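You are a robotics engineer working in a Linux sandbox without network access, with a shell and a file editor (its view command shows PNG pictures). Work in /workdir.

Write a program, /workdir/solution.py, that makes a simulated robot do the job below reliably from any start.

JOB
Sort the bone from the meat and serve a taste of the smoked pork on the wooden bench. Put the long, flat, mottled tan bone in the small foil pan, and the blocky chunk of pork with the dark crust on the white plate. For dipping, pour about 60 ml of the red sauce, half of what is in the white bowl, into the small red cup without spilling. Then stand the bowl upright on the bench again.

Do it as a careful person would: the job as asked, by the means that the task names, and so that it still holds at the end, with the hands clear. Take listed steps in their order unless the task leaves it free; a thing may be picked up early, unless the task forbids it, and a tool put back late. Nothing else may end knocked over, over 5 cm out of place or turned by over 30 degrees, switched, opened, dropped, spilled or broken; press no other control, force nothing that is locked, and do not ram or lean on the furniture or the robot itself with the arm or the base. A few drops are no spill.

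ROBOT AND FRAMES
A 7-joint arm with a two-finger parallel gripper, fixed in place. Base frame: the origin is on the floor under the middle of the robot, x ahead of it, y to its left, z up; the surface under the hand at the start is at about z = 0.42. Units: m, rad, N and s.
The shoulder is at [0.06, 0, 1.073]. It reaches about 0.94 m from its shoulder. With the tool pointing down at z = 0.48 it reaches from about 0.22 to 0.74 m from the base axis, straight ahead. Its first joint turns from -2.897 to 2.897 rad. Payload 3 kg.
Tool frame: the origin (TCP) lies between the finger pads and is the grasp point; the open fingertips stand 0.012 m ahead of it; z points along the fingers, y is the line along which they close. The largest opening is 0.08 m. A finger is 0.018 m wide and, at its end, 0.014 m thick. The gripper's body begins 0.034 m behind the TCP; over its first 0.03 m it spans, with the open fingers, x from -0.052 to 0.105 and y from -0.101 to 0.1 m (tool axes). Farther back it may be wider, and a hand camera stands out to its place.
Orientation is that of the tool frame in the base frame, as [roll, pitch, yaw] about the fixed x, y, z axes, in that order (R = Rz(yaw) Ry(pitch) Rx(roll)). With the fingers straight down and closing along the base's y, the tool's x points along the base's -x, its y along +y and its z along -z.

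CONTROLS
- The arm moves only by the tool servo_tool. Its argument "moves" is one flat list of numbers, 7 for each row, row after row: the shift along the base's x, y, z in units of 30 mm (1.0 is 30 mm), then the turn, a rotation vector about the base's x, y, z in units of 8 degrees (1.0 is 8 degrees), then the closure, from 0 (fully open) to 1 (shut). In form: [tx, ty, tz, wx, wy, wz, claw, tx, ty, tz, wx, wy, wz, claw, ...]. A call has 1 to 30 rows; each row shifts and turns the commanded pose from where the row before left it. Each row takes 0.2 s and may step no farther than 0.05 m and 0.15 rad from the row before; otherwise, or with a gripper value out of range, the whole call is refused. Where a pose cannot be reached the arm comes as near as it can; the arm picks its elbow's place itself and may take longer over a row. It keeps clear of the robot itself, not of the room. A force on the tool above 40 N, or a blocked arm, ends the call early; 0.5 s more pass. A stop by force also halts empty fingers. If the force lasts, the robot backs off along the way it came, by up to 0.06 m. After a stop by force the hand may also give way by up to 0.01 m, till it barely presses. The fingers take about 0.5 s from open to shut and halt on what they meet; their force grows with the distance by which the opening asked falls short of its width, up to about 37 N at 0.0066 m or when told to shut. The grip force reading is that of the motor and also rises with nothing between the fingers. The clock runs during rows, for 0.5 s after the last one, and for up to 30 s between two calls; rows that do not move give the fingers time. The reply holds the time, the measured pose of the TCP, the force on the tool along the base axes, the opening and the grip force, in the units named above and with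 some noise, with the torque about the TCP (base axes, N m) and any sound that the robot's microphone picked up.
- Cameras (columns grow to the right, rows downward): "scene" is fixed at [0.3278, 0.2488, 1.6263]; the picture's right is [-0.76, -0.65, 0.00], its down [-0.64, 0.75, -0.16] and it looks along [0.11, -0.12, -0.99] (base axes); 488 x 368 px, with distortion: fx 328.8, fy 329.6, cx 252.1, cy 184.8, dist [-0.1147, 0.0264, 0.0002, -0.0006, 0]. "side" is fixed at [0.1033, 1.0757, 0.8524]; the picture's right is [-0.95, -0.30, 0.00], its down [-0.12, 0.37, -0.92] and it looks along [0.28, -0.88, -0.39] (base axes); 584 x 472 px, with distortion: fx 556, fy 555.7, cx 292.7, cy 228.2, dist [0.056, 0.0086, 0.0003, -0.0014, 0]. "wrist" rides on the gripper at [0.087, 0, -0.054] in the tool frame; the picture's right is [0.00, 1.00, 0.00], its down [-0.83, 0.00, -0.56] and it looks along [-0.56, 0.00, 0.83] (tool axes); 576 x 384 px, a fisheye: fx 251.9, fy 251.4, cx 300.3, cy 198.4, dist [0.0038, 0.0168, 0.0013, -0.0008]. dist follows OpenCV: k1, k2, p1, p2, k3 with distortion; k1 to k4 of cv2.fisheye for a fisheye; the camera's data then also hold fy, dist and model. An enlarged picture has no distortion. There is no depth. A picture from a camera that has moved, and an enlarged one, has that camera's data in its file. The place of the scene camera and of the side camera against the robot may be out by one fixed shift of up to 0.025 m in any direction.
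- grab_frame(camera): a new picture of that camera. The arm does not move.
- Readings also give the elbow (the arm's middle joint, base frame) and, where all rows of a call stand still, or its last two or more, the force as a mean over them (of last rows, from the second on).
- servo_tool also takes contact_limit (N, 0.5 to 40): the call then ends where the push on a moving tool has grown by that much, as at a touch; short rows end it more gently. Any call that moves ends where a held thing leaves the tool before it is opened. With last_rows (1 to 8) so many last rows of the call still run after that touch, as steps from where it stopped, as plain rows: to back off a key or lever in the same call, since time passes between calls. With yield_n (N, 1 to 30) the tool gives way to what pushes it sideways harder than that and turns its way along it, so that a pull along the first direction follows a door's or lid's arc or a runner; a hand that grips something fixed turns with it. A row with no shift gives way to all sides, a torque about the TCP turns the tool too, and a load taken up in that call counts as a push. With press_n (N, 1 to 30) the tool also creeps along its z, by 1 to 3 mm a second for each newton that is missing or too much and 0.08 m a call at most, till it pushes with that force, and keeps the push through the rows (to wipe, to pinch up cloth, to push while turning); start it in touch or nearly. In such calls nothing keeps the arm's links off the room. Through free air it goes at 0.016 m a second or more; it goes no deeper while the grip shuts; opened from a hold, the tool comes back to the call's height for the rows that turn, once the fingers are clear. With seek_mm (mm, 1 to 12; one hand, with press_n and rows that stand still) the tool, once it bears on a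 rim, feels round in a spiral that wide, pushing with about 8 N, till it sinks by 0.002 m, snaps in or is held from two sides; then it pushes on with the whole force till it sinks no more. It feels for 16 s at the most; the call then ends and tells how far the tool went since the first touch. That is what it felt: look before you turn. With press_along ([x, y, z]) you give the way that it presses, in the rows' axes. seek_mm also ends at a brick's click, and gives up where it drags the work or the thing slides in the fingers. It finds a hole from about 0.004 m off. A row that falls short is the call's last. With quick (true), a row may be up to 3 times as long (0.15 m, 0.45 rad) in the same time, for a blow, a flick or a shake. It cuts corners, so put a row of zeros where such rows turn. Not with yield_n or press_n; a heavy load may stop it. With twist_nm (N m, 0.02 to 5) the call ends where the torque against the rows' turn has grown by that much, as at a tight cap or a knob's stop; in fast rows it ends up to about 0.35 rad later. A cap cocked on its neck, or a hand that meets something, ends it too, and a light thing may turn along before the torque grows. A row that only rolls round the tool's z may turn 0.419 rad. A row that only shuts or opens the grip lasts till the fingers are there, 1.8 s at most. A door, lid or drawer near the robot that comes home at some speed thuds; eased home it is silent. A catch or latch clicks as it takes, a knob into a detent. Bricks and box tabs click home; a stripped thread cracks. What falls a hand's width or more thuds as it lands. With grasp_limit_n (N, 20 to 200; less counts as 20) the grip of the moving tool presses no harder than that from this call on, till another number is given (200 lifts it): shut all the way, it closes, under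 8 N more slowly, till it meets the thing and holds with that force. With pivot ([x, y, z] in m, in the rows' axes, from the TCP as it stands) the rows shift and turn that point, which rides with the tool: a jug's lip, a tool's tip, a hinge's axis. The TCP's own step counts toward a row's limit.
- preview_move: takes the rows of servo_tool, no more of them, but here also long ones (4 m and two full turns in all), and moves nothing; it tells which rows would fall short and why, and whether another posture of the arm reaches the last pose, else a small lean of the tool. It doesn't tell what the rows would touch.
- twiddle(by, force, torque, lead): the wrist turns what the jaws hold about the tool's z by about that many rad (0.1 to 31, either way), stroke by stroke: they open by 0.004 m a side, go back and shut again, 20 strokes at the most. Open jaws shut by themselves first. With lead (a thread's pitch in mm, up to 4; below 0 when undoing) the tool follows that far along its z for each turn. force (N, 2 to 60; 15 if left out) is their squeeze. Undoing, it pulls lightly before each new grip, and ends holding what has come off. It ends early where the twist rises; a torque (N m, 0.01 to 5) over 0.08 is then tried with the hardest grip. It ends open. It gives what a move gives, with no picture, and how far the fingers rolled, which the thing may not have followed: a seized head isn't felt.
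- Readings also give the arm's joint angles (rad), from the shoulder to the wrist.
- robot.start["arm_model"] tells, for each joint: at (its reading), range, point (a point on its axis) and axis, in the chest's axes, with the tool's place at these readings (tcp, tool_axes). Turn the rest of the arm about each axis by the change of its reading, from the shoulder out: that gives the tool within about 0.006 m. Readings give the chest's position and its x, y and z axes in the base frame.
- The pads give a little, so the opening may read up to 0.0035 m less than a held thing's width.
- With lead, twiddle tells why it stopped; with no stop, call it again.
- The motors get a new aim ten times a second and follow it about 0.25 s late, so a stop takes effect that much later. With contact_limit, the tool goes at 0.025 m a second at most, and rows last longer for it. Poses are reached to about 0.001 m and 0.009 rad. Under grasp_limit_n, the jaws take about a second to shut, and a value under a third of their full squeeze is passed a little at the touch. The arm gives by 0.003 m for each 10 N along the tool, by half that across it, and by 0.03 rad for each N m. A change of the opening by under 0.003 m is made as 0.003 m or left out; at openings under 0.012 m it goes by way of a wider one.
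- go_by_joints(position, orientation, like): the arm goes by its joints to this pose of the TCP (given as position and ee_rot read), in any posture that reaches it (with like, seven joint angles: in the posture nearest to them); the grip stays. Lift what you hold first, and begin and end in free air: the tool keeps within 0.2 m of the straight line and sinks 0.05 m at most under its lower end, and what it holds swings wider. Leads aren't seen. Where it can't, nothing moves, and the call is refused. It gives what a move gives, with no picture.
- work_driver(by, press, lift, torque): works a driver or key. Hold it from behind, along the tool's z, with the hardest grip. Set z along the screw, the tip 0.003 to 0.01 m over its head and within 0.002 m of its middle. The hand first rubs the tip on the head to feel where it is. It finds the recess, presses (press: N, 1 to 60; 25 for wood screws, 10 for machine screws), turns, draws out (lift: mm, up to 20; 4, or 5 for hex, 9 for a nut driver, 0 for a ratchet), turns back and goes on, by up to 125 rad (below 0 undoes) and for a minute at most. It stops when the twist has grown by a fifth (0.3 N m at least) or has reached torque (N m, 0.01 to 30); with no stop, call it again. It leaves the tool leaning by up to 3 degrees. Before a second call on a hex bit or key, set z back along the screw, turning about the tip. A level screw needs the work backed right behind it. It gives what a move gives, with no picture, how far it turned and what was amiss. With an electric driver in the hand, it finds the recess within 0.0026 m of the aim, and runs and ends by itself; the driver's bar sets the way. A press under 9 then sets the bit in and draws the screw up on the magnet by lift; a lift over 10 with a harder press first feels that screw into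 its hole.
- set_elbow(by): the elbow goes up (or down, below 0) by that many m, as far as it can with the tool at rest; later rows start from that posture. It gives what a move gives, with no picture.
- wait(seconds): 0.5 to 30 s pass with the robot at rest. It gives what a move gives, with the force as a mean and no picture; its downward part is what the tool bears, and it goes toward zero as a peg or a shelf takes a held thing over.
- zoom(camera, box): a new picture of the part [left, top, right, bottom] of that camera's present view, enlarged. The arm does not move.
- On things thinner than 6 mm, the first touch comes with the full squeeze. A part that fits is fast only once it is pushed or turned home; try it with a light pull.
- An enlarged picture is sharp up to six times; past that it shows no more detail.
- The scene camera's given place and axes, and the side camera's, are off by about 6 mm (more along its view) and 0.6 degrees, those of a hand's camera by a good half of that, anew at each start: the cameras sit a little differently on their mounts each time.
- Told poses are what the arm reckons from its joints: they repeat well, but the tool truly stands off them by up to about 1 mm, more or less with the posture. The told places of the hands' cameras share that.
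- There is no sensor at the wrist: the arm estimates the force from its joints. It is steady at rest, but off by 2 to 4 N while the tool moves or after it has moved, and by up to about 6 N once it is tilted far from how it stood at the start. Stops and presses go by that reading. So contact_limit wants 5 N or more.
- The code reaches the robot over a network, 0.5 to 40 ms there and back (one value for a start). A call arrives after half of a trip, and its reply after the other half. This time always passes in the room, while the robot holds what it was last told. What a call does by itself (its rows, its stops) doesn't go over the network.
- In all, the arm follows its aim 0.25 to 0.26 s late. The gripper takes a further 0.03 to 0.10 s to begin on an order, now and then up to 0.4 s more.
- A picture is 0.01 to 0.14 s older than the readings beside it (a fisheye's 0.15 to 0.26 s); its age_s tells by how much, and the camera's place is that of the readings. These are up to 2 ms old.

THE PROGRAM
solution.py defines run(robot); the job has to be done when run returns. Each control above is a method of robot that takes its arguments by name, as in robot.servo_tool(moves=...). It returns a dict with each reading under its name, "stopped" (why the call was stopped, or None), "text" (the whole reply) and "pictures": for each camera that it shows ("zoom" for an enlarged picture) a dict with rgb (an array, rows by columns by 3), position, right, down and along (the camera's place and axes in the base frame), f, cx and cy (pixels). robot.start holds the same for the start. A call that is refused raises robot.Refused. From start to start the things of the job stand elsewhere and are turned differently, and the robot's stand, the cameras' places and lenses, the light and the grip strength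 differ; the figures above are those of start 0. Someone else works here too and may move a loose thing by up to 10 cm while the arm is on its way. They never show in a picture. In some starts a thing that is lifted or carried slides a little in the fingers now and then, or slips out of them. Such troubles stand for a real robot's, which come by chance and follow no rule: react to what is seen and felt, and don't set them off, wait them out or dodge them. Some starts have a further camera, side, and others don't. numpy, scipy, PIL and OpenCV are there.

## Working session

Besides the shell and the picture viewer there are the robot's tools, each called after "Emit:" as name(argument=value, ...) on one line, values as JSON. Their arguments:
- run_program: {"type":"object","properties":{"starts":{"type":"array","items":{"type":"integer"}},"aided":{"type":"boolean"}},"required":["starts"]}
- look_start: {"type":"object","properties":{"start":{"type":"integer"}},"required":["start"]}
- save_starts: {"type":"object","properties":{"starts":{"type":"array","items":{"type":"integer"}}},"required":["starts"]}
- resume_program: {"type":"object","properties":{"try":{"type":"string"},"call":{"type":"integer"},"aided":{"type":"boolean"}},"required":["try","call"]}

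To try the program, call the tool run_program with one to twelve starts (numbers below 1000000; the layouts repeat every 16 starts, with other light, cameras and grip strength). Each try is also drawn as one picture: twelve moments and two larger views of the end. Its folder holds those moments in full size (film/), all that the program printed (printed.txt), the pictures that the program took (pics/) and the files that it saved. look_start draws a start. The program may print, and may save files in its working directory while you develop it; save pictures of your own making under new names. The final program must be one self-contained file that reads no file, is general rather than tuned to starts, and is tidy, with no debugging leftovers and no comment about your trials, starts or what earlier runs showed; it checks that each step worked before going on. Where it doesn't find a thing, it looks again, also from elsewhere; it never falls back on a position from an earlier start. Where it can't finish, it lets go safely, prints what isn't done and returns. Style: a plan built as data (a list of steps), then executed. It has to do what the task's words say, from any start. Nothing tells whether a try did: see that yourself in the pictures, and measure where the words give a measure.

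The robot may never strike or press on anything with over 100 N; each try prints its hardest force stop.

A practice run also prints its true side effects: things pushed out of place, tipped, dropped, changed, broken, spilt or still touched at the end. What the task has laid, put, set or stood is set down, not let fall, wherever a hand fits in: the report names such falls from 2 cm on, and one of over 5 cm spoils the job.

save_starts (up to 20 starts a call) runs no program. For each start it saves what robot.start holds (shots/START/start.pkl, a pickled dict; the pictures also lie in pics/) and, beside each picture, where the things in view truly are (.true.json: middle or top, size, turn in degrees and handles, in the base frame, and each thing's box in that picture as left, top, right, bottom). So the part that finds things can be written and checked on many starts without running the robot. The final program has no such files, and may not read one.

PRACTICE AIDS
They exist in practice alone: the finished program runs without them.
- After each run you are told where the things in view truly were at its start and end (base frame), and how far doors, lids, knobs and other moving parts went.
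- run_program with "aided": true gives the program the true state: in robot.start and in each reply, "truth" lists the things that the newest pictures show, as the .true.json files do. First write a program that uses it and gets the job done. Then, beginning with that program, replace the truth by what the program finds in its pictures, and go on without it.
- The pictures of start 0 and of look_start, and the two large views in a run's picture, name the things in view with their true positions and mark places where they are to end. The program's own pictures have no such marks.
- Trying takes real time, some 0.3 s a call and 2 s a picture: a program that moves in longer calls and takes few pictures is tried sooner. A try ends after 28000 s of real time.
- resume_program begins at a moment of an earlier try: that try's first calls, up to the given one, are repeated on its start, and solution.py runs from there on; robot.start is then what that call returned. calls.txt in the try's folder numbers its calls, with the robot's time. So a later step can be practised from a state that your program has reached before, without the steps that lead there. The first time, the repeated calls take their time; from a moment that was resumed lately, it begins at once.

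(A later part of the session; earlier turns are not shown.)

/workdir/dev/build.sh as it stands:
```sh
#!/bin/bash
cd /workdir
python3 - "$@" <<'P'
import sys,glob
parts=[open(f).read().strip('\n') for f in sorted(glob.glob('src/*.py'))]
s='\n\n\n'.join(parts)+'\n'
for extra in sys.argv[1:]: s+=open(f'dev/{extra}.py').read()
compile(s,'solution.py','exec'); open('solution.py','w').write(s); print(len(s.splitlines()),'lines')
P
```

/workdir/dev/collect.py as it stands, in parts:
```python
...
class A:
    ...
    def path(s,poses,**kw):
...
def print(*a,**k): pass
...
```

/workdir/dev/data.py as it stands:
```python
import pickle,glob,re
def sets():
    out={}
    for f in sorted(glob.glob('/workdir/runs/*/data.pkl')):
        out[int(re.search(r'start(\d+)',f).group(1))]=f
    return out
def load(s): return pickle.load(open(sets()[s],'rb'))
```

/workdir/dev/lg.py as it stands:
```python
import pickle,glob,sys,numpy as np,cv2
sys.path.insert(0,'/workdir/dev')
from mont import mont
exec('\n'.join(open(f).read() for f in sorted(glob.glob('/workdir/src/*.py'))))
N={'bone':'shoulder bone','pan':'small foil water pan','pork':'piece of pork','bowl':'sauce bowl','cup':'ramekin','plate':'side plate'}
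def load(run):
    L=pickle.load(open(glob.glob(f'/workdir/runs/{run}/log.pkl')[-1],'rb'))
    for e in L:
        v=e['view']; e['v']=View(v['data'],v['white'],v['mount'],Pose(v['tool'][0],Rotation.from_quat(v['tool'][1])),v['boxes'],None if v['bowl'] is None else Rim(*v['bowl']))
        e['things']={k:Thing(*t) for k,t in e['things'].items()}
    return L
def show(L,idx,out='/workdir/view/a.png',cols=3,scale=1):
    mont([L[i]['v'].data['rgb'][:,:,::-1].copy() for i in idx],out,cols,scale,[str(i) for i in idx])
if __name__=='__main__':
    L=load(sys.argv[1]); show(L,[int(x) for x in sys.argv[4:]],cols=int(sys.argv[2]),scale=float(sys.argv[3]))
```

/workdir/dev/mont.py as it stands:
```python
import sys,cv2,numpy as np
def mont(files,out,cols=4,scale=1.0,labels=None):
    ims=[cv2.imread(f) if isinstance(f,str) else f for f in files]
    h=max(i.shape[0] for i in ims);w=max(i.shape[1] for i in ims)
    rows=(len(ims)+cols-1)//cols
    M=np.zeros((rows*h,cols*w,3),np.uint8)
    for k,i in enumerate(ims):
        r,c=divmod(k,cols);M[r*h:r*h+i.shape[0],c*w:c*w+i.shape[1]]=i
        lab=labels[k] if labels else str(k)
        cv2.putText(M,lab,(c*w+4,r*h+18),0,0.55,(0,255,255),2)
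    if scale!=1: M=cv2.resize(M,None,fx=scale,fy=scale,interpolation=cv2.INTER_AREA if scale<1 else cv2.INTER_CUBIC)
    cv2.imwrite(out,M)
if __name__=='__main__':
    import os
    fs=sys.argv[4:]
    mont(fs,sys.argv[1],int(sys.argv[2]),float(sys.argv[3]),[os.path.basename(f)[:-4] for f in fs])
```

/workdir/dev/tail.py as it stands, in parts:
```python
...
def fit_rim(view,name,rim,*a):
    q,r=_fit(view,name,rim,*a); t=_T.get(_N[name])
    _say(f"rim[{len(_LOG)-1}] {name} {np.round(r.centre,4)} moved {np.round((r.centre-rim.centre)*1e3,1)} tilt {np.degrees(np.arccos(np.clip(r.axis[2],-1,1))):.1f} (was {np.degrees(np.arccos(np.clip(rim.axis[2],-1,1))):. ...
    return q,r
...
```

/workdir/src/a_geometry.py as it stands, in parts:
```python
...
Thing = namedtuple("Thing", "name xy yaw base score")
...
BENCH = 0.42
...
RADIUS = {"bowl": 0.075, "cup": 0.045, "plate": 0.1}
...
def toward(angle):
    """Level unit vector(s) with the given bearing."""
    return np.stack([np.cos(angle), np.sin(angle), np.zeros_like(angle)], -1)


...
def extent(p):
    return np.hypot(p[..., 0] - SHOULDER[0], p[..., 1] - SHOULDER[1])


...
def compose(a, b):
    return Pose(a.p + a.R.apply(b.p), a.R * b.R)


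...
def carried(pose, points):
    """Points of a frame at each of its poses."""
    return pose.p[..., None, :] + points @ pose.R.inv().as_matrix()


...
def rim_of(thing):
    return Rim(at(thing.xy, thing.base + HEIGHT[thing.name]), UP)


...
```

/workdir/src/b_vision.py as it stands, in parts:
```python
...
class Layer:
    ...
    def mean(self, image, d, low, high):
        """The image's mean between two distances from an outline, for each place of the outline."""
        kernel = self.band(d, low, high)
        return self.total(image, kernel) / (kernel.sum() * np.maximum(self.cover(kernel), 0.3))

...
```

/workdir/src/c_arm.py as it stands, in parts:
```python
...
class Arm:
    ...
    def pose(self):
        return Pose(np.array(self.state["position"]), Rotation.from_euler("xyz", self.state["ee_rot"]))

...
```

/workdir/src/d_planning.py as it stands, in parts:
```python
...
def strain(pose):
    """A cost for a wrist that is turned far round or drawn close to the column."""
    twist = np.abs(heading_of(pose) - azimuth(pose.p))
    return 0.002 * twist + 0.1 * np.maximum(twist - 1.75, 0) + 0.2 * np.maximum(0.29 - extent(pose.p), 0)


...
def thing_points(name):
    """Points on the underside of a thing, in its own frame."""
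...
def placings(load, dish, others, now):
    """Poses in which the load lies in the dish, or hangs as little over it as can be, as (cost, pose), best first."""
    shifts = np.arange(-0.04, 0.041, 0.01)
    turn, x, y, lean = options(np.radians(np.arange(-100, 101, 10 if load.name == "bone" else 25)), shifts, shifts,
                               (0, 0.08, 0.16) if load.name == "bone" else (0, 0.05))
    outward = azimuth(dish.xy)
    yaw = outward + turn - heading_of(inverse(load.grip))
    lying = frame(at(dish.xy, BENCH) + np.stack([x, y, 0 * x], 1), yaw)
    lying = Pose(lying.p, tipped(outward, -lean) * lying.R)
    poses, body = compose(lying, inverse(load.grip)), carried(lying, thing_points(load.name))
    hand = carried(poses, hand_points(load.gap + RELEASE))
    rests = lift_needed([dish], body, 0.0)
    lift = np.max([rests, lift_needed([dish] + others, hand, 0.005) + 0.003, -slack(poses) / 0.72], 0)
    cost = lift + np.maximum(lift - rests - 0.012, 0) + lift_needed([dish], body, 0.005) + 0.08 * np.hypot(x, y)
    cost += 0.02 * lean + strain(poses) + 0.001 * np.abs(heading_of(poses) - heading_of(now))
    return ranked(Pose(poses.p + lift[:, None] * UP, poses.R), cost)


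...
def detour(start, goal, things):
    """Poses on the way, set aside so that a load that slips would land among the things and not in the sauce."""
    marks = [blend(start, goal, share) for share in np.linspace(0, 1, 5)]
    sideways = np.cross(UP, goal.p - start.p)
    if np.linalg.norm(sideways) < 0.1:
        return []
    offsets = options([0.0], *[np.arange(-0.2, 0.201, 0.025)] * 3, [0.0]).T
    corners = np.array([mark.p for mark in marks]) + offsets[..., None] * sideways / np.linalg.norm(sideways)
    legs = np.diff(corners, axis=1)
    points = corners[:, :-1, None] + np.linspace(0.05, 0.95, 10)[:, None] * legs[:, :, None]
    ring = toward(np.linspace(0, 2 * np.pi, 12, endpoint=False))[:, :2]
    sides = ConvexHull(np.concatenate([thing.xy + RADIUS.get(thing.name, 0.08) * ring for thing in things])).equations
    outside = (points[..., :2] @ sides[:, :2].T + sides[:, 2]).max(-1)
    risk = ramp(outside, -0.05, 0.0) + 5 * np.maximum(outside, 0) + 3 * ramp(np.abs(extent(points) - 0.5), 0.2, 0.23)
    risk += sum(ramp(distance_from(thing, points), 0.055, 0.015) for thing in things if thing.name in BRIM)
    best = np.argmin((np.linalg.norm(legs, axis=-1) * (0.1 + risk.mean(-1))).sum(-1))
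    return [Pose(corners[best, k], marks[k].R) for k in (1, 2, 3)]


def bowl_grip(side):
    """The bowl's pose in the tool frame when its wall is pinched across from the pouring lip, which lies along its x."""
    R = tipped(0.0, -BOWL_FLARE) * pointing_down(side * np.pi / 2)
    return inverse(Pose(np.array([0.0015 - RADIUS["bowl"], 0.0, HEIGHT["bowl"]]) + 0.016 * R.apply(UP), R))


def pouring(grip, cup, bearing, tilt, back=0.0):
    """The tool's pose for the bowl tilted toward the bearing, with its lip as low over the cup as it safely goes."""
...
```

View /workdir/view/a.png

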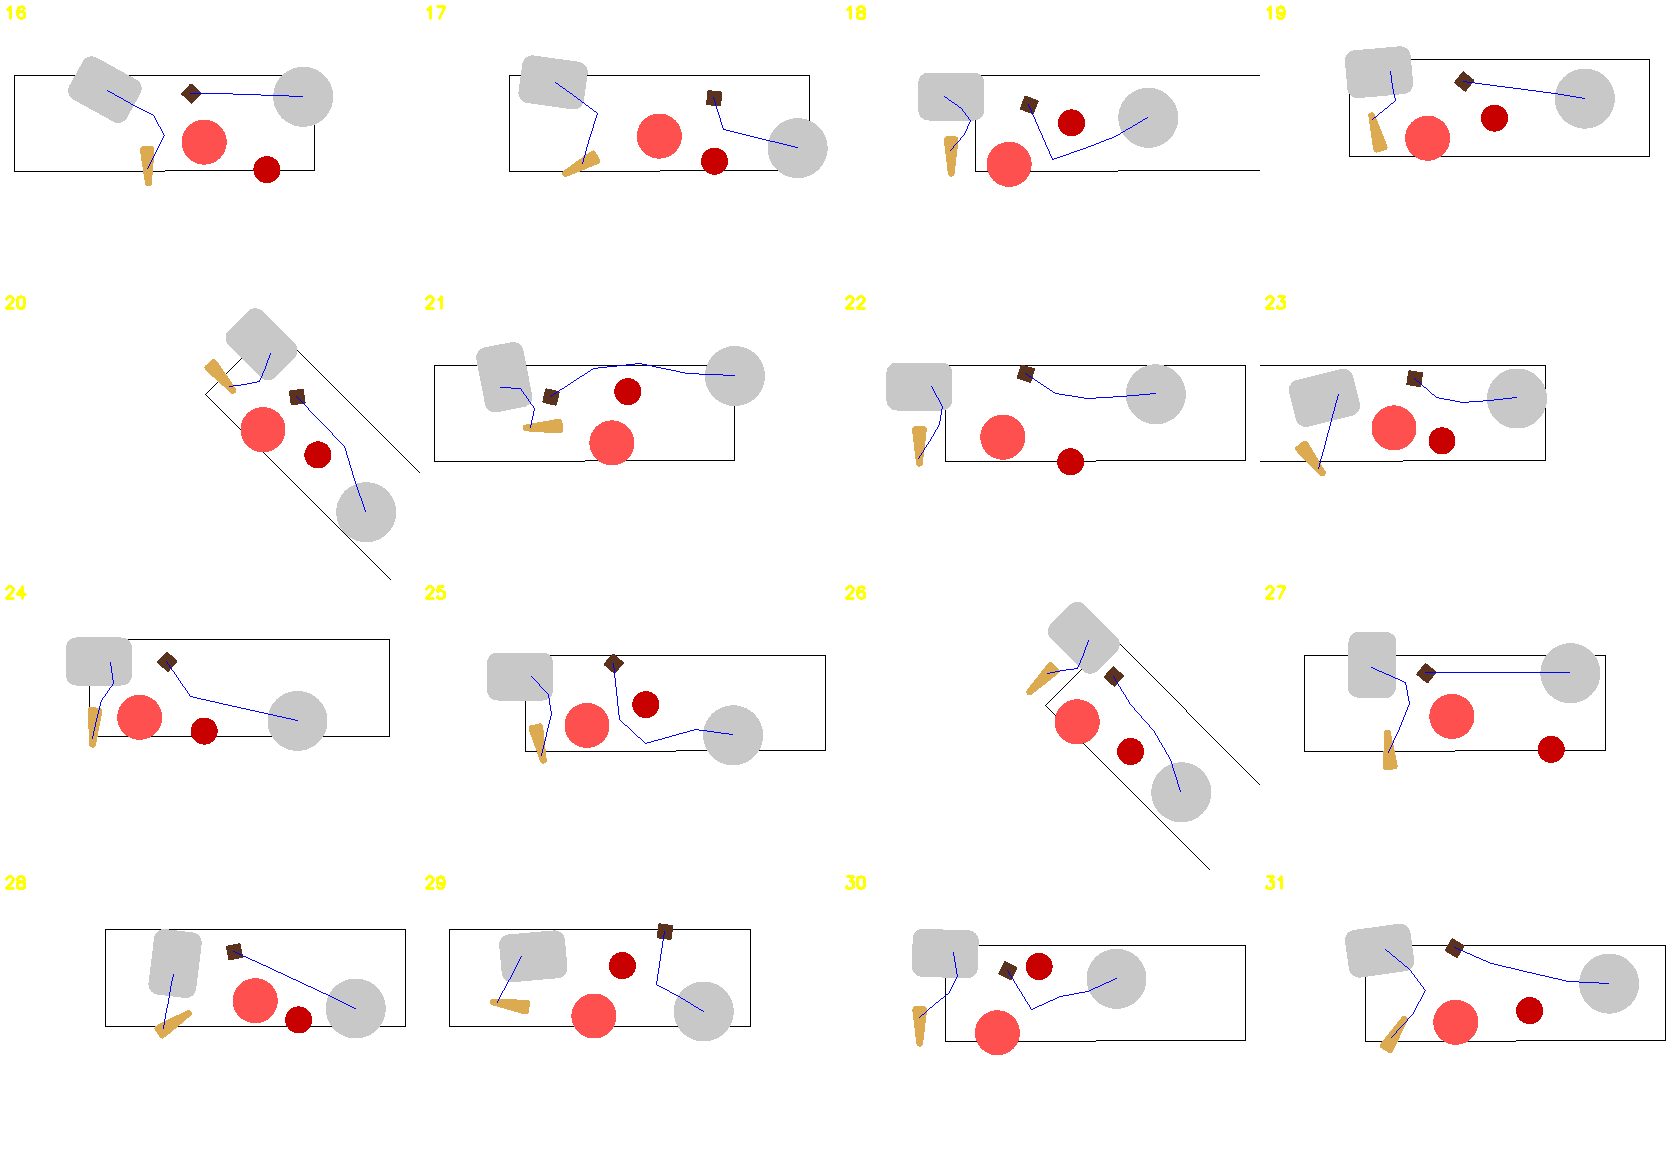

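```bash
cd /workdir && python3 - <<'E'
def sub(f,a,b):
    s=open(f).read(); assert s.count(a)==1,(f,a,s.count(a)); open(f,'w').write(s.replace(a,b))
D='src/d_planning.py'
sub(D,"    return 0.002 * twist + 0.1 * np.maximum(twist - 1.75, 0) + 0.2 * np.maximum(0.29 - extent(pose.p), 0)",
"    return np.interp(twist, [0, 1.75, 2.5, np.pi], [0, 0.0035, 0.01, 0.2]) + 0.2 * np.maximum(0.29 - extent(pose.p), 0)")
sub(D,'np.arange(-100, 101, 10 if load.name == "bone" else 25)','np.arange(-140, 141, 10 if load.name == "bone" else 35)')
sub(D,"""    sides = ConvexHull(np.concatenate([thing.xy + RADIUS.get(thing.name, 0.08) * ring for thing in things])).equations
""","""    patches = [thing.xy + RADIUS.get(thing.name, 0.07) * ring for thing in things] + [start.p[:2] + 0.05 * ring]
    sides = ConvexHull(np.concatenate(patches)).equations
""")
E
python3 dev/ev5.py
```

```text
16 rp[-0.  0.] al-10 tw -35 off -10 crowd 0.000 sl  82 -> tw  30 tilt  0 off  0 z  8 drop  6 | 3.6s
17 rp[0. 0.] al 10 tw  91 off -10 crowd 0.000 sl  81 -> tw  61 tilt  0 off  0 z  8 drop  6 | 3.6s
18 rp[0. 0.] al 20 tw -44 off  20 crowd 0.002 sl  73 -> tw  58 tilt  0 off  0 z  9 drop  7 | 3.5s
19 rp[-0. -0.] al-40 tw -21 off  40 crowd 0.002 sl  45 -> tw -97 tilt  5 off 10 z 20 drop 17 | 3.7s
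20 rp[0.04 0.  ] al-40 tw  48 off -40 crowd 0.059 sl  57 -> tw  53 tilt  5 off 10 z 19 drop 13 | 2.8s
21 rp[-0.04  0.2 ] al-40 tw-128 off -42 crowd 0.029 sl  62 -> tw -32 tilt  9 off 10 z 21 drop 10 | 1.7s
22 rp[0.  0.1] al 40 tw -51 off  39 crowd 0.002 sl  34 -> tw-118 tilt  0 off 10 z 16 drop 14 | 3.7s
23 rp[0. 0.] al-40 tw -26 off -40 crowd 0.000 sl  39 -> tw  64 tilt  5 off 10 z 21 drop 16 | 3.5s
24 rp[ 0.  -0.2] al-40 tw -56 off -37 crowd 0.029 sl  65 -> tw  53 tilt  0 off  0 z 19 drop 17 | 2.2s
25 rp[ 0.  -0.2] al-40 tw -36 off -37 crowd 0.029 sl  81 -> tw  53 tilt  0 off  0 z 19 drop 17 | 3.1s
26 rp[-0.   0.2] al 40 tw -45 off  37 crowd 0.006 sl  45 -> tw-118 tilt  0 off 10 z 13 drop 11 | 3.6s
27 rp[0. 0.] al 10 tw -41 off -10 crowd 0.000 sl  85 -> tw -30 tilt  0 off  0 z  9 drop  7 | 3.5s
28 rp[-0. -0.] al 40 tw -83 off -40 crowd 0.006 sl  82 -> tw -22 tilt  0 off  0 z  7 drop  5 | 3.4s
29 rp[0.04 0.2 ] al-40 tw  33 off  36 crowd 0.014 sl  11 -> tw-107 tilt  0 off 10 z 16 drop 14 | 2.4s
30 rp[0. 0.] al 40 tw -50 off  40 crowd 0.000 sl  36 -> tw-107 tilt  0 off 10 z 11 drop  9 | 3.4s
31 rp[-0. -0.] al 20 tw -75 off -20 crowd 0.000 sl  85 -> tw  72 tilt  0 off  0 z 11 drop  9 | 3.4s
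```

```bash
cd /workdir && dev/build.sh tail
```

```text
1303 lines
```

Emit:
run_program(starts=[48,49,50,51,52,53,54,55], aided=true)

```text
start 48: the program ran to its end; ended at 364 s after 167 calls; force stops 0; side effects: none; picture: runs/020_start48/film.png
truly, at the start (base frame, m): shoulder bone middle [0.347, 0.209, 0.426], turned 2.0 degrees; small foil water pan middle [0.603, 0.352, 0.445], turned -119.0 degrees; piece of pork middle [0.59, 0.064, 0.447], turned -133.0 degrees; side plate middle [0.579, -0.309, 0.43], turned 96.0 degrees; sauce bowl middle [0.428, 0.021, 0.451], turned -75.0 degrees; ramekin middle [0.336, -0.188, 0.443], turned -35.0 degrees; right deck bench top [0.49, 0.15, 0.42], turned -90.0 degrees
truly, at the end (base frame, m): shoulder bone middle [0.605, 0.349, 0.43], turned 83.0 degrees; small foil water pan middle [0.603, 0.352, 0.445], turned -119.0 degrees; piece of pork middle [0.581, -0.311, 0.453], turned -120.0 degrees; side plate middle [0.579, -0.309, 0.43], turned 96.0 degrees; sauce bowl middle [0.43, 0.018, 0.451], turned -74.0 degrees; ramekin middle [0.336, -0.188, 0.443], turned -35.0 degrees; right deck bench top [0.49, 0.15, 0.42], turned -90.0 degrees
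About 55 ml of sauce are in the cup.
The job is done.

start 49: the program ran to its end; ended at 362 s after 164 calls; force stops 0; side effects: none; picture: runs/020_start49/film.png
truly, at the start (base frame, m): shoulder bone middle [0.35, 0.168, 0.426], turned -61.0 degrees; small foil water pan middle [0.627, 0.258, 0.445], turned 82.0 degrees; piece of pork middle [0.574, -0.279, 0.447], turned 174.0 degrees; side plate middle [0.408, -0.557, 0.43], turned -87.0 degrees; sauce bowl middle [0.448, -0.096, 0.451], turned -155.0 degrees; ramekin middle [0.364, -0.28, 0.443], turned -176.0 degrees; right deck bench top [0.49, -0.1, 0.42], turned -90.0 degrees; meat claw middle [0.45, 0.357, 0.431], turned -90.0 degrees
truly, at the end (base frame, m): shoulder bone middle [0.628, 0.261, 0.43], turned -95.0 degrees; small foil water pan middle [0.627, 0.258, 0.445], turned 82.0 degrees; piece of pork middle [0.408, -0.558, 0.453], turned 124.0 degrees; side plate middle [0.408, -0.557, 0.43], turned -87.0 degrees; sauce bowl middle [0.45, -0.1, 0.451], turned -156.0 degrees; ramekin middle [0.364, -0.28, 0.443], turned -176.0 degrees; right deck bench top [0.49, -0.1, 0.42], turned -90.0 degrees
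About 55 ml of sauce are in the cup.
The job is done.

start 50: the program ran to its end; ended at 385 s after 176 calls; force stops 0; side effects: none; picture: runs/020_start50/film.png
truly, at the start (base frame, m): shoulder bone middle [0.38, 0.331, 0.426], turned 0.0 degrees; small foil water pan middle [0.58, 0.331, 0.445], turned -90.0 degrees; piece of pork middle [0.552, 0.071, 0.447], turned 69.0 degrees; side plate middle [0.509, -0.326, 0.43], turned 142.0 degrees; sauce bowl middle [0.354, 0.138, 0.451], turned -103.0 degrees; ramekin middle [0.492, -0.07, 0.443], turned -146.0 degrees; right deck bench top [0.49, -0.25, 0.42], turned -90.0 degrees
truly, at the end (base frame, m): shoulder bone middle [0.579, 0.338, 0.43], turned 92.0 degrees; small foil water pan middle [0.58, 0.331, 0.445], turned -90.0 degrees; piece of pork middle [0.511, -0.327, 0.453], turned 58.0 degrees; side plate middle [0.509, -0.326, 0.43], turned 142.0 degrees; sauce bowl middle [0.357, 0.136, 0.451], turned -103.0 degrees; ramekin middle [0.492, -0.07, 0.443], turned -146.0 degrees; right deck bench top [0.49, -0.25, 0.42], turned -90.0 degrees
About 55 ml of sauce are in the cup.
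The job is done.

start 51: the program ran to its end; ended at 380 s after 178 calls; force stops 0; side effects: none; picture: runs/020_start51/film.png
truly, at the start (base frame, m): shoulder bone middle [0.462, 0.315, 0.426], turned -165.0 degrees; small foil water pan middle [0.661, 0.305, 0.445], turned -85.0 degrees; piece of pork middle [0.63, 0.021, 0.447], turned 51.0 degrees; side plate middle [0.573, -0.381, 0.43], turned 153.0 degrees; sauce bowl middle [0.441, 0.143, 0.451], turned -123.0 degrees; ramekin middle [0.508, -0.08, 0.443], turned 29.0 degrees; right deck bench top [0.54, -0.1, 0.42], turned -90.0 degrees
truly, at the end (base frame, m): shoulder bone middle [0.651, 0.313, 0.43], turned 96.0 degrees; small foil water pan middle [0.661, 0.305, 0.445], turned -85.0 degrees; piece of pork middle [0.575, -0.382, 0.453], turned 56.0 degrees; side plate middle [0.573, -0.381, 0.43], turned 153.0 degrees; sauce bowl middle [0.443, 0.142, 0.451], turned -127.0 degrees; ramekin middle [0.508, -0.08, 0.443], turned 29.0 degrees; right deck bench top [0.54, -0.1, 0.42], turned -90.0 degrees
About 59 ml of sauce are in the cup.
The job is done.

start 52: the program ran to its end; ended at 377 s after 186 calls; force stops 0; side effects: none; picture: runs/020_start52/film.png
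truly, at the start (base frame, m): shoulder bone middle [0.609, -0.038, 0.426], turned 41.0 degrees; small foil water pan middle [0.721, -0.17, 0.445], turned -135.0 degrees; piece of pork middle [0.545, -0.289, 0.447], turned -82.0 degrees; side plate middle [0.161, -0.519, 0.43], turned -63.0 degrees; sauce bowl middle [0.436, -0.175, 0.451], turned 55.0 degrees; ramekin middle [0.352, -0.358, 0.443], turned 47.0 degrees; right deck bench top [0.311, -0.452, 0.42], turned -135.0 degrees
truly, at the end (base frame, m): shoulder bone middle [0.716, -0.166, 0.43], turned 48.0 degrees; small foil water pan middle [0.721, -0.17, 0.445], turned -135.0 degrees; piece of pork middle [0.159, -0.519, 0.453], turned -79.0 degrees; side plate middle [0.161, -0.519, 0.43], turned -63.0 degrees; sauce bowl middle [0.437, -0.178, 0.451], turned 52.0 degrees; ramekin middle [0.352, -0.358, 0.443], turned 47.0 degrees; right deck bench top [0.311, -0.452, 0.42], turned -135.0 degrees
About 58 ml of sauce are in the cup.
The job is done.

start 53: the program ran to its end; ended at 942 s after 332 calls; force stops 0; side effects: none; picture: runs/020_start53/film.png
truly, at the start (base frame, m): shoulder bone middle [0.445, 0.293, 0.426], turned -87.0 degrees; small foil water pan middle [0.611, 0.421, 0.445], turned 11.0 degrees; piece of pork middle [0.545, 0.265, 0.447], turned 168.0 degrees; side plate middle [0.615, -0.348, 0.43], turned 93.0 degrees; sauce bowl middle [0.392, 0.062, 0.451], turned 136.0 degrees; ramekin middle [0.563, 0.009, 0.443], turned 65.0 degrees; right deck bench top [0.49, 0.15, 0.42], turned -90.0 degrees
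truly, at the end (base frame, m): shoulder bone middle [0.619, 0.41, 0.43], turned -3.0 degrees; small foil water pan middle [0.611, 0.421, 0.445], turned 11.0 degrees; piece of pork middle [0.618, -0.348, 0.453], turned 58.0 degrees; side plate middle [0.615, -0.348, 0.43], turned 93.0 degrees; sauce bowl middle [0.395, 0.063, 0.451], turned 140.0 degrees; ramekin middle [0.563, 0.009, 0.443], turned 65.0 degrees; right deck bench top [0.49, 0.15, 0.42], turned -90.0 degrees
Trying to pour the sauce and stand the bowl: the cup is not where it was at each look.
About 55 ml of sauce are in the cup.
The job is done.

start 54: the program ran to its end; ended at 384 s after 171 calls; force stops 0; side effects: none; picture: runs/020_start54/film.png
truly, at the start (base frame, m): shoulder bone middle [0.38, 0.437, 0.426], turned 0.0 degrees; small foil water pan middle [0.58, 0.437, 0.445], turned -90.0 degrees; piece of pork middle [0.623, 0.082, 0.447], turned 73.0 degrees; side plate middle [0.554, -0.351, 0.43], turned 2.0 degrees; sauce bowl middle [0.411, 0.159, 0.451], turned -49.0 degrees; ramekin middle [0.329, -0.067, 0.443], turned -100.0 degrees; right deck bench top [0.49, -0.15, 0.42], turned -90.0 degrees
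truly, at the end (base frame, m): shoulder bone middle [0.574, 0.427, 0.43], turned -72.0 degrees; small foil water pan middle [0.58, 0.437, 0.445], turned -90.0 degrees; piece of pork middle [0.553, -0.351, 0.453], turned 59.0 degrees; side plate middle [0.554, -0.351, 0.43], turned 2.0 degrees; sauce bowl middle [0.415, 0.157, 0.451], turned -53.0 degrees; ramekin middle [0.329, -0.067, 0.443], turned -100.0 degrees; right deck bench top [0.49, -0.15, 0.42], turned -90.0 degrees
About 54 ml of sauce are in the cup.
The job is done.

start 55: the program ran to its end; ended at 370 s after 173 calls; force stops 0; side effects: none; picture: runs/020_start55/film.png
truly, at the start (base frame, m): shoulder bone middle [0.336, 0.529, 0.426], turned 38.0 degrees; small foil water pan middle [0.542, 0.487, 0.445], turned -76.0 degrees; piece of pork middle [0.606, 0.186, 0.447], turned 171.0 degrees; side plate middle [0.54, -0.155, 0.43], turned 142.0 degrees; sauce bowl middle [0.442, 0.255, 0.451], turned -166.0 degrees; ramekin middle [0.399, 0.095, 0.443], turned -25.0 degrees; right deck bench top [0.49, 0.25, 0.42], turned -90.0 degrees
truly, at the end (base frame, m): shoulder bone middle [0.529, 0.485, 0.43], turned 104.0 degrees; small foil water pan middle [0.542, 0.487, 0.445], turned -76.0 degrees; piece of pork middle [0.541, -0.156, 0.453], turned 162.0 degrees; side plate middle [0.54, -0.155, 0.43], turned 142.0 degrees; sauce bowl middle [0.446, 0.253, 0.451], turned -168.0 degrees; ramekin middle [0.399, 0.095, 0.443], turned -25.0 degrees; right deck bench top [0.49, 0.25, 0.42], turned -90.0 degrees
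About 55 ml of sauce are in the cup.
The job is done.
```

```bash
cd /workdir && cat > dev/sum.sh <<'E'
#!/bin/bash
for d in runs/$1_start*; do echo "${d#runs/}: $(grep ' sauce ' $d/log.txt | awk '{printf "%s %.0f; ", $3, $4}') tilt $(grep 'rim.*bowl' $d/log.txt | sed 's/.*tilt \([0-9.]*\).*/\1/' | sort -n | tail -1) LOW $(grep -c LOW $d/log.txt) prev $(grep -c preview $d/log.txt) mincup $(grep 'rim.*cup' $d/log.txt | sed 's/.* q\([0-9.]*\).*/\1/' | sort -n | head -1) $(grep TROUBLE $d/log.txt | tr '\n' ';')"; done
E
chmod +x dev/sum.sh; dev/sum.sh 020; awk '/== pour/{f=1} f' runs/020_start53/log.txt | grep -E "see|==|sauce|TROUBLE" | cut -c1-120 | head -40
```

```text
020_start48: bowl 111; cup 50; cup 58; bowl 52; cup 55;  tilt 41.2 LOW 0 prev 0 mincup 0.54 
020_start49: bowl 113; cup 47; cup 58; bowl 54; cup 55;  tilt 42.0 LOW 2 prev 0 mincup 0.57 
020_start50: bowl 118; cup 35; cup 58; bowl 50; cup 55;  tilt 42.9 LOW 0 prev 0 mincup 0.57 
020_start51: bowl 116; cup 36; cup 61; bowl 49; cup 59;  tilt 43.2 LOW 0 prev 0 mincup 0.67 
020_start52: bowl 116; cup 38; cup 62; bowl 49; cup 58;  tilt 43.1 LOW 0 prev 0 mincup 0.57 
020_start53: bowl 113; cup 41; cup 43; cup 57; bowl 47; cup 55;  tilt 42.5 LOW 16 prev 0 mincup 0.51  726.4 TROUBLE the cup is not where it was at each look;
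020_start54: bowl 113; cup 42; cup 59; bowl 49; cup 54;  tilt 42.7 LOW 4 prev 0 mincup 0.55 
020_start55: bowl 113; cup 43; cup 56; bowl 52; cup 55;  tilt 42.4 LOW 0 prev 0 mincup 0.59 
 159.3 == pour ()
 189.1 see[37] cup r0.12 [0.563 0.006] 0 s0.36 LOW z0.550 err 3
 191.4 see[39] cup r0.12 [ 0.557 -0.007] 0 s0.24 LOW z0.551 err 17
 213.6 see[40] cup r0.12 [0.564 0.009] 0 s0.91 z0.610 err 1
 244.4 see[42] cup r0.12 [0.565 0.002] 0 s0.21 LOW z0.550 err 7
 266.7 see[43] cup r0.12 [0.564 0.009] 0 s0.92 z0.611 err 1
 297.6 see[45] cup r0.12 [0.563 0.006] 0 s0.25 LOW z0.549 err 3
 297.6 see[46] cup r0.03 [0.564 0.002] 0 s0.21 LOW z0.549 err 7
 300.4 see[48] cup r0.12 [ 0.559 -0.008] 0 s0.21 LOW z0.551 err 17
 322.5 see[49] cup r0.12 [0.564 0.009] 0 s0.91 z0.610 err 1
 352.7 see[51] cup r0.12 [0.563 0.006] 0 s0.31 LOW z0.551 err 3
 352.7 see[52] cup r0.03 [0.563 0.006] 0 s0.31 LOW z0.551 err 3
 407.0 see[59] cup r0.12 [0.564 0.009] 0 s0.91 z0.610 err 1
 407.0 sauce cup 40.53711396006739
 437.6 see[62] cup r0.12 [0.564 0.002] 0 s0.20 LOW z0.550 err 7
 459.9 see[63] cup r0.12 [0.564 0.009] 0 s0.92 z0.610 err 1
 490.7 see[65] cup r0.12 [0.564 0.002] 0 s0.22 LOW z0.550 err 7
 513.0 see[66] cup r0.12 [0.564 0.009] 0 s0.90 z0.610 err 1
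 544.2 see[68] cup r0.12 [ 0.563 -0.001] 0 s0.13 LOW z0.549 err 10
 566.7 see[69] cup r0.12 [0.564 0.008] 0 s0.90 z0.609 err 1
 597.9 see[71] cup r0.12 [0.564 0.006] 0 s0.22 LOW z0.550 err 3
 597.9 see[72] cup r0.03 [0.564 0.002] 0 s0.17 LOW z0.550 err 7
 620.0 see[73] cup r0.12 [0.564 0.009] 0 s0.89 z0.610 err 1
 650.6 see[75] cup r0.12 [0.564 0.002] 0 s0.22 LOW z0.551 err 7
 673.0 see[76] cup r0.12 [0.564 0.008] 0 s0.91 z0.610 err 1
 703.9 see[78] cup r0.12 [ 0.562 -0.003] 0 s0.19 LOW z0.549 err 12
 726.4 see[79] cup r0.12 [0.564 0.008] 0 s0.90 z0.610 err 1
 726.4 TROUBLE the cup is not where it was at each look
 759.0 == take_bowl ()
 761.3 see[81] cup r0.12 [0.563 0.01 ] 0 s0.93 z0.610 err 1
 763.8 see[82] bowl r0.12 [0.392 0.067] 0 s0.69 z0.610 err 1
 764.9 see[83] bowl r0.12 [0.392 0.067] 0 s0.66 z0.610 err 1
 767.7 see[84] bowl r0.12 [0.395 0.065] 0 s0.66 z0.516 err 3
 767.7 see[85] bowl r0.03 [0.395 0.065] 0 s0.66 z0.516 err 3
 772.0 see[86] bowl r0.1 [0.392 0.067] 0 s0.20 LOW z0.467 err 1
 785.9 == pour ()
 813.2 see[88] cup r0.12 [0.563 0.009] 0 s0.89 z0.611 err 0
 813.2 sauce cup 43.31523034250932
 844.2 see[91] cup r0.12 [0.564 0.012] 0 s0.54 z0.551 err 3
 844.2 see[92] cup r0.03 [0.565 0.012] 0 s0.55 z0.551 err 4
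```

```bash
cd /workdir && python3 dev/lg.py 020_start53 3 0.9 37 39 42 53 55 91; grep -E "rim.*cup" runs/020_start53/log.txt | cut -c1-110 | sed -n 4,14p
```

```text
 358.8 rim[54] cup [0.5586 0.0041 0.4721] moved [-4.4 -1.9  6.1] tilt 0.0 (was 0.0) q0.58 ([0.563, 0.009, 0.44
 361.0 rim[55] cup [0.5603 0.0065 0.4696] moved [-2.7  0.5  3.6] tilt 0.0 (was 0.0) q0.65 ([0.563, 0.009, 0.44
 363.3 rim[56] cup [0.5617 0.0085 0.4668] moved [-1.3  2.5  0.8] tilt 0.0 (was 0.0) q0.51 ([0.563, 0.009, 0.44
 365.6 rim[57] cup [0.561  0.0077 0.4686] moved [-2.   1.7  2.6] tilt 0.0 (was 0.0) q0.51 ([0.563, 0.009, 0.44
 368.0 rim[58] cup [0.5616 0.0075 0.4677] moved [-1.4  1.5  1.7] tilt 0.0 (was 0.0) q0.54 ([0.563, 0.009, 0.44
 407.0 rim[60] cup [0.564  0.0092 0.466 ] moved [-0.   0.2  0. ] tilt 0.0 (was 0.0) q0.92 ([0.563, 0.009, 0.44
 813.2 rim[89] cup [0.5637 0.0103 0.4658] moved [ 0.7  1.3 -0.2] tilt 0.0 (was 0.0) q0.91 ([0.563, 0.009, 0.44
 851.7 rim[94] cup [0.5628 0.011  0.4683] moved [-2.2 -1.   2.3] tilt 0.0 (was 0.0) q0.68 ([0.563, 0.009, 0.44
 854.0 rim[95] cup [0.5629 0.0101 0.4686] moved [-2.1 -1.9  2.6] tilt 0.0 (was 0.0) q0.71 ([0.563, 0.009, 0.44
 856.0 rim[96] cup [0.5624 0.011  0.4681] moved [-2.6 -1.   2.1] tilt 0.0 (was 0.0) q0.71 ([0.563, 0.009, 0.44
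 858.3 rim[97] cup [0.5641 0.0089 0.4667] moved [-0.9 -3.1  0.7] tilt 0.0 (was 0.0) q0.71 ([0.563, 0.009, 0.44
```

View /workdir/view/a.png

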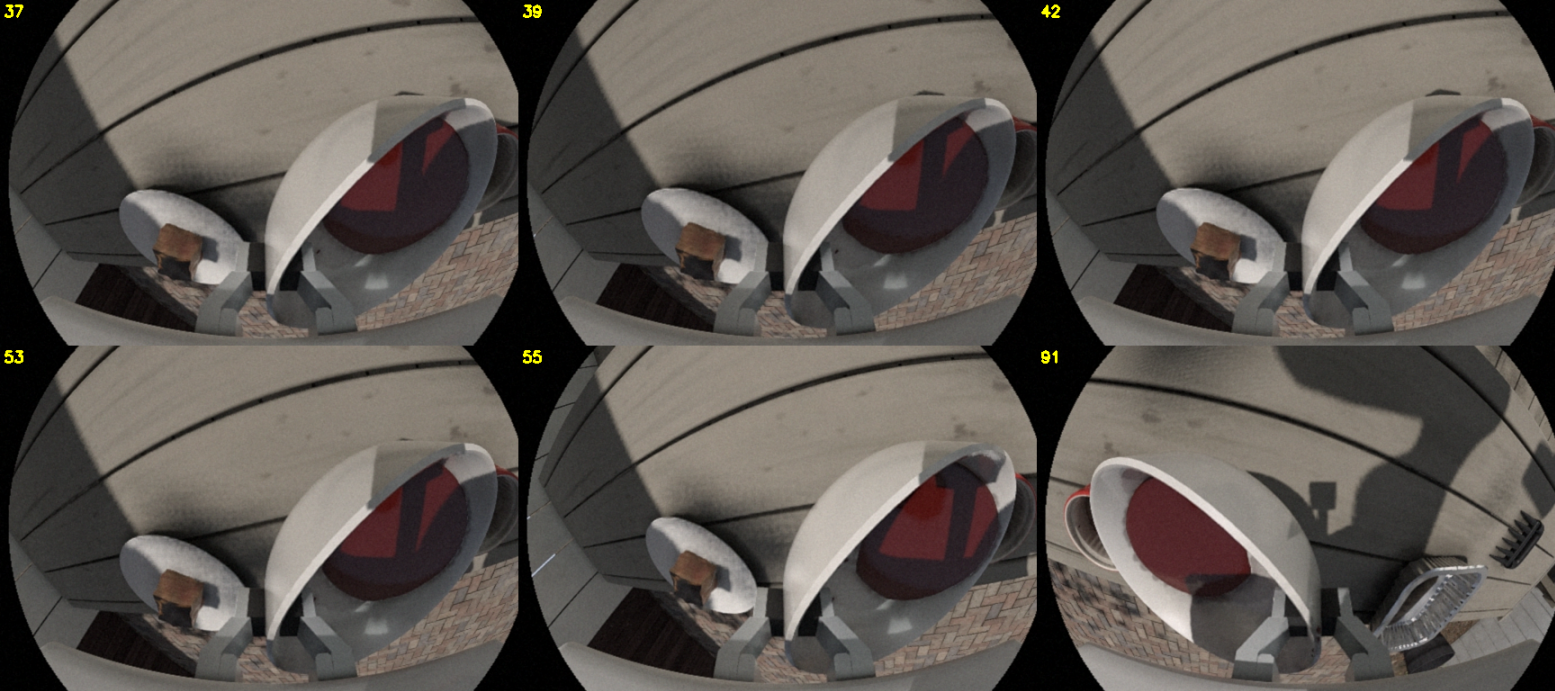

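```bash
cd /workdir && cat > dev/moves.py <<'E'
import sys,glob,pickle,numpy as np
for f in sorted(sum((glob.glob(f'runs/{a}*/log.pkl') for a in sys.argv[1:]),[])):
    L=pickle.load(open(f,'rb')); last={}
    for i,e in enumerate(L):
        for k,t in e['truth'].items():
            if 'centre' not in t: continue
            c=np.array(t['centre'])
            held=('bone' in k and 'bone' in e['step'] and 'pick' not in e['step']) or ('pork' in k and 'pork' in e['step'] and 'pick' not in e['step']) or ('bowl' in k and (e['view']['bowl'] is not None or 'served' in e['step']))
            if k in last and np.linalg.norm(c-last[k])>0.008 and not held: print(f.split('/')[1],i,f"t{e['t']:.0f}",e['step'],k,np.round((c-last[k])*1e3))
            last[k]=c
E
python3 dev/moves.py 009 019 020
cat > dev/ev6.py <<'E'
import sys;sys.path.insert(0,'dev')
from lg import *
for r in sys.argv[1:]:
    L=load(r); idx=[i for i,e in enumerate(L) if 'pour' in e['step'] and e['v'].bowl is not None and np.degrees(np.arccos(e['v'].bowl.axis[2]))>28]
    for i in (idx[0],idx[-1]):
        e=L[i]; v=e['v']; cup=e['things']['cup']; true=np.array(e['truth'][N['cup']]['centre'][:2])
        def q(off):
            f,rim=fit_rim(v,'cup',rim_of(cup._replace(xy=true+off)),[0.003,0.003,0.0005]); return f,np.linalg.norm(rim.centre[:2]-true)*1e3
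        s=f"{r} {i} true {q(0)[0]:.2f} e{q(0)[1]:.0f}"
        for d in (0.012,0.025,0.05):
            o=[q(d*toward(a)[:2]) for a in np.arange(6)*np.pi/3]; s+=f" |{d*1e3:.0f}: "+' '.join(f"{a:.2f}" for a,b in o)
        print(s,flush=True)
E
python3 dev/ev6.py 020_start48 020_start49 020_start52 020_start53 020_start54 019_start35
python3 - <<'E'
import sys;sys.path.insert(0,'/workdir/dev')
from lg import *
g=bowl_grip(1); cup=Thing('cup',np.array([.5,0]),0,BENCH,1)
for t in (20,25,30,35,40,45,50):
    b=compose(pouring(g,cup,1.5,np.radians(t)),g); print(t,'low',round((carried(b,thing_points('bowl'))[:,2].min()-BENCH)*1e3),'lip',round((carried(b,np.array([[.075,0,.061]]))[0,2]-BENCH)*1e3))
E
```

```text
009_start33 15 t74 pick_up('bone',) shoulder bone [23. 10.  0.]
009_start33 39 t175 pick_up('pork',) piece of pork [82. 45.  0.]
009_start33 80 t331 take_bowl() sauce bowl [  0.   2. -75.]
009_start35 28 t112 pick_up('bone',) shoulder bone [ -2. -15.   0.]
009_start35 34 t137 pick_up('bone',) shoulder bone [-4.  7.  0.]
009_start35 42 t168 pick_up('pork',) piece of pork [-9.  1.  0.]
009_start36 15 t64 pick_up('bone',) shoulder bone [2. 8. 0.]
009_start36 20 t86 pick_up('bone',) shoulder bone [-2.  9.  0.]
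009_start36 25 t111 pick_up('bone',) shoulder bone [10.  3.  0.]
009_start36 31 t134 pick_up('bone',) shoulder bone [  6. -10.   0.]
009_start37 16 t74 pick_up('bone',) shoulder bone [27.  2.  0.]
019_start33 15 t68 pick_up('bone',) shoulder bone [49. 29.  0.]
020_start53 81 t761 take_bowl() sauce bowl [ -2.   0. -81.]
020_start48 38 true 0.55 e1 |12: 0.37 0.46 0.30 0.28 0.48 0.52 |25: 0.39 0.00 0.42 0.12 0.41 0.46 |50: 0.38 0.00 0.31 0.11 0.12 0.12
020_start48 53 true 0.66 e2 |12: 0.64 0.64 0.66 0.64 0.59 0.62 |25: 0.23 0.21 0.67 0.14 0.39 0.10 |50: 0.40 0.00 0.36 0.16 0.22 0.15
020_start49 38 true 0.57 e5 |12: 0.36 0.58 0.43 0.57 0.52 0.56 |25: 0.53 0.00 0.53 0.25 0.43 0.53 |50: 0.00 0.00 0.25 0.18 0.20 0.06
020_start49 51 true 0.67 e1 |12: 0.66 0.66 0.68 0.64 0.59 0.65 |25: 0.34 0.42 0.35 0.19 0.40 0.59 |50: 0.38 0.00 0.28 0.18 0.17 0.12
020_start52 46 true 0.58 e1 |12: 0.28 0.30 0.44 0.54 0.51 0.55 |25: 0.00 0.00 0.48 0.16 0.34 0.53 |50: 0.00 0.00 0.22 0.13 0.09 0.07
020_start52 64 true 0.66 e1 |12: 0.69 0.69 0.65 0.51 0.49 0.64 |25: 0.13 0.44 0.65 0.34 0.18 0.20 |50: 0.15 0.00 0.13 0.30 0.32 0.13
020_start53 54 true 0.59 e6 |12: 0.57 0.48 0.25 0.60 0.57 0.29 |25: 0.22 0.26 0.20 0.51 0.00 0.00 |50: 0.22 0.27 0.17 0.28 0.00 0.00
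020_start53 97 true 0.71 e1 |12: 0.69 0.70 0.70 0.72 0.64 0.66 |25: 0.19 0.42 0.44 0.71 0.15 0.48 |50: 0.17 0.63 0.00 0.22 0.23 0.25
020_start54 40 true 0.55 e4 |12: 0.38 0.46 0.56 0.55 0.51 0.54 |25: 0.40 0.00 0.40 0.21 0.43 0.50 |50: 0.46 0.00 0.31 0.12 0.08 0.08
020_start54 54 true 0.66 e3 |12: 0.65 0.65 0.66 0.63 0.58 0.64 |25: 0.36 0.52 0.36 0.49 0.34 0.09 |50: 0.42 0.00 0.33 0.30 0.23 0.13
019_start35 43 true 0.63 e2 |12: 0.62 0.41 0.41 0.52 0.56 0.57 |25: 0.30 0.00 0.00 0.57 0.09 0.47 |50: 0.28 0.00 0.00 0.19 0.27 0.09
019_start35 57 true 0.73 e1 |12: 0.72 0.73 0.73 0.70 0.58 0.61 |25: 0.13 0.21 0.41 0.60 0.40 0.49 |50: 0.13 0.00 0.00 0.23 0.24 0.20
20 low 46 lip 89
25 low 48 lip 86
30 low 51 lip 83
35 low 51 lip 78
40 low 53 lip 75
45 low 54 lip 72
50 low 54 lip 68
```

```bash
cd /workdir && sed -n 97,104p runs/009_start33/log.txt | cut -c1-130; cat > dev/ev6.py <<'E'
import sys;sys.path.insert(0,'dev')
from lg import *
rng=np.random.default_rng(1); T=[];F=[]
for r in sys.argv[1:]:
    L=load(r); idx=[i for i,e in enumerate(L) if 'pour' in e['step'] and e['v'].bowl is not None and np.degrees(np.arccos(e['v'].bowl.axis[2]))>28]
    for i in idx:
        e=L[i]; v=e['v']; cup=e['things']['cup']; true=np.array(e['truth'][N['cup']]['centre'][:2])
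        def q(off):
            f,rim=fit_rim(v,'cup',rim_of(cup._replace(xy=true+off)),[0.002,0.002,0.0005]); return f,np.linalg.norm(rim.centre[:2]-true-off)*1e3
        T.append(q(0))
        for k in range(3):
            d=rng.uniform(.02,.1); F.append((*q(d*toward(rng.uniform(0,7))[:2]),d*1e3))
    print(r,' '.join(f"{a:.2f}/{b:.0f}" for a,b in T[-len(idx):]),flush=True)
T,F=np.array(T),np.array(F); np.savez('/tmp/q.npz',T=T,F=F)
for bar in (.3,.35,.4,.45,.5):
    print(bar,'true ok',np.mean((T[:,0]>bar)&(T[:,1]<10)).round(3),'false ok',np.mean((F[:,0]>bar)&(F[:,1]<10)).round(3))
print(np.round(F[(F[:,0]>.4)&(F[:,1]<10)],2))
E
python3 dev/ev6.py 020_start48 020_start49 020_start50 020_start51 020_start52 020_start53 020_start54 020_start55 019_start35 019_start33 019_start45
```

```text
 164.9 == pick_up ('pork',)
   #96 t171.5 n30 p[0.5755, -0.2826, 0.6095] e[3.14, 0.0, 2.644] F[0.1, 1.7, 0.9] gap0.0659 0.0  []
   #97 t172.4 n2 p[0.5757, -0.2841, 0.6099] e[3.14, 0.0, 2.635] F[0.2, 1.4, 1.3] gap0.0659 0.0  []
 172.4 see[38] pork r0.12 [ 0.569 -0.282] 82 s0.33 z0.610 err 6/-2
   #100 t174.9 n6 p[0.5697, -0.2822, 0.514] e[-3.136, 0.005, 3.003] F[0.1, 0.6, 0.6] gap0.0659 0.0  []
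 174.9 see[39] pork r0.12 [ 0.643 -0.242] 82 s0.42 z0.514 err 15/-5
   #103 t177.1 n4 p[0.6428, -0.2416, 0.5149] e[3.14, -0.002, 3.002] F[-0.2, 1.0, 0.4] gap0.0659 0.0  []
 177.1 see[40] pork r0.12 [ 0.654 -0.233] -2 s0.56 z0.515 err 2/+1
020_start48 0.55/1 0.58/1 0.59/1 0.63/4 0.64/1 0.63/1 0.64/2 0.66/2
020_start49 0.57/5 0.59/1 0.62/2 0.65/3 0.67/1 0.65/1 0.66/1 0.67/1
020_start50 0.58/1 0.60/2 0.62/2 0.66/2 0.63/2 0.65/2 0.66/3 0.68/1
020_start51 0.68/1 0.69/1 0.71/2 0.73/1 0.73/1 0.73/1 0.74/1 0.75/1 0.77/2
020_start52 0.58/1 0.61/1 0.64/1 0.63/2 0.68/0 0.66/1 0.68/1 0.65/1 0.66/1
020_start53 0.59/6 0.65/3 0.59/2 0.60/1 0.59/1 0.69/2 0.71/1 0.71/2 0.71/1
020_start54 0.55/4 0.57/6 0.60/3 0.63/3 0.64/2 0.63/1 0.64/4 0.65/3 0.66/3
020_start55 0.61/6 0.61/5 0.64/7 0.66/4 0.67/4 0.65/5 0.66/5 0.68/4 0.70/3
019_start35 0.63/2 0.66/3 0.68/2 0.70/1 0.72/2 0.70/1 0.71/1 0.72/1 0.73/1
019_start33 0.62/1 0.64/1 0.67/2 0.69/2 0.70/1 0.71/1 0.73/1 0.75/1
019_start45 0.57/3 0.58/4 0.61/5 0.63/7 0.65/6 0.64/8 0.67/4 0.68/6
0.3 true ok 1.0 false ok 0.011
0.35 true ok 1.0 false ok 0.007
0.4 true ok 1.0 false ok 0.007
0.45 true ok 1.0 false ok 0.007
0.5 true ok 1.0 false ok 0.007
[[ 0.53  6.14 36.28]
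 [ 0.59  4.65 42.7 ]]
```

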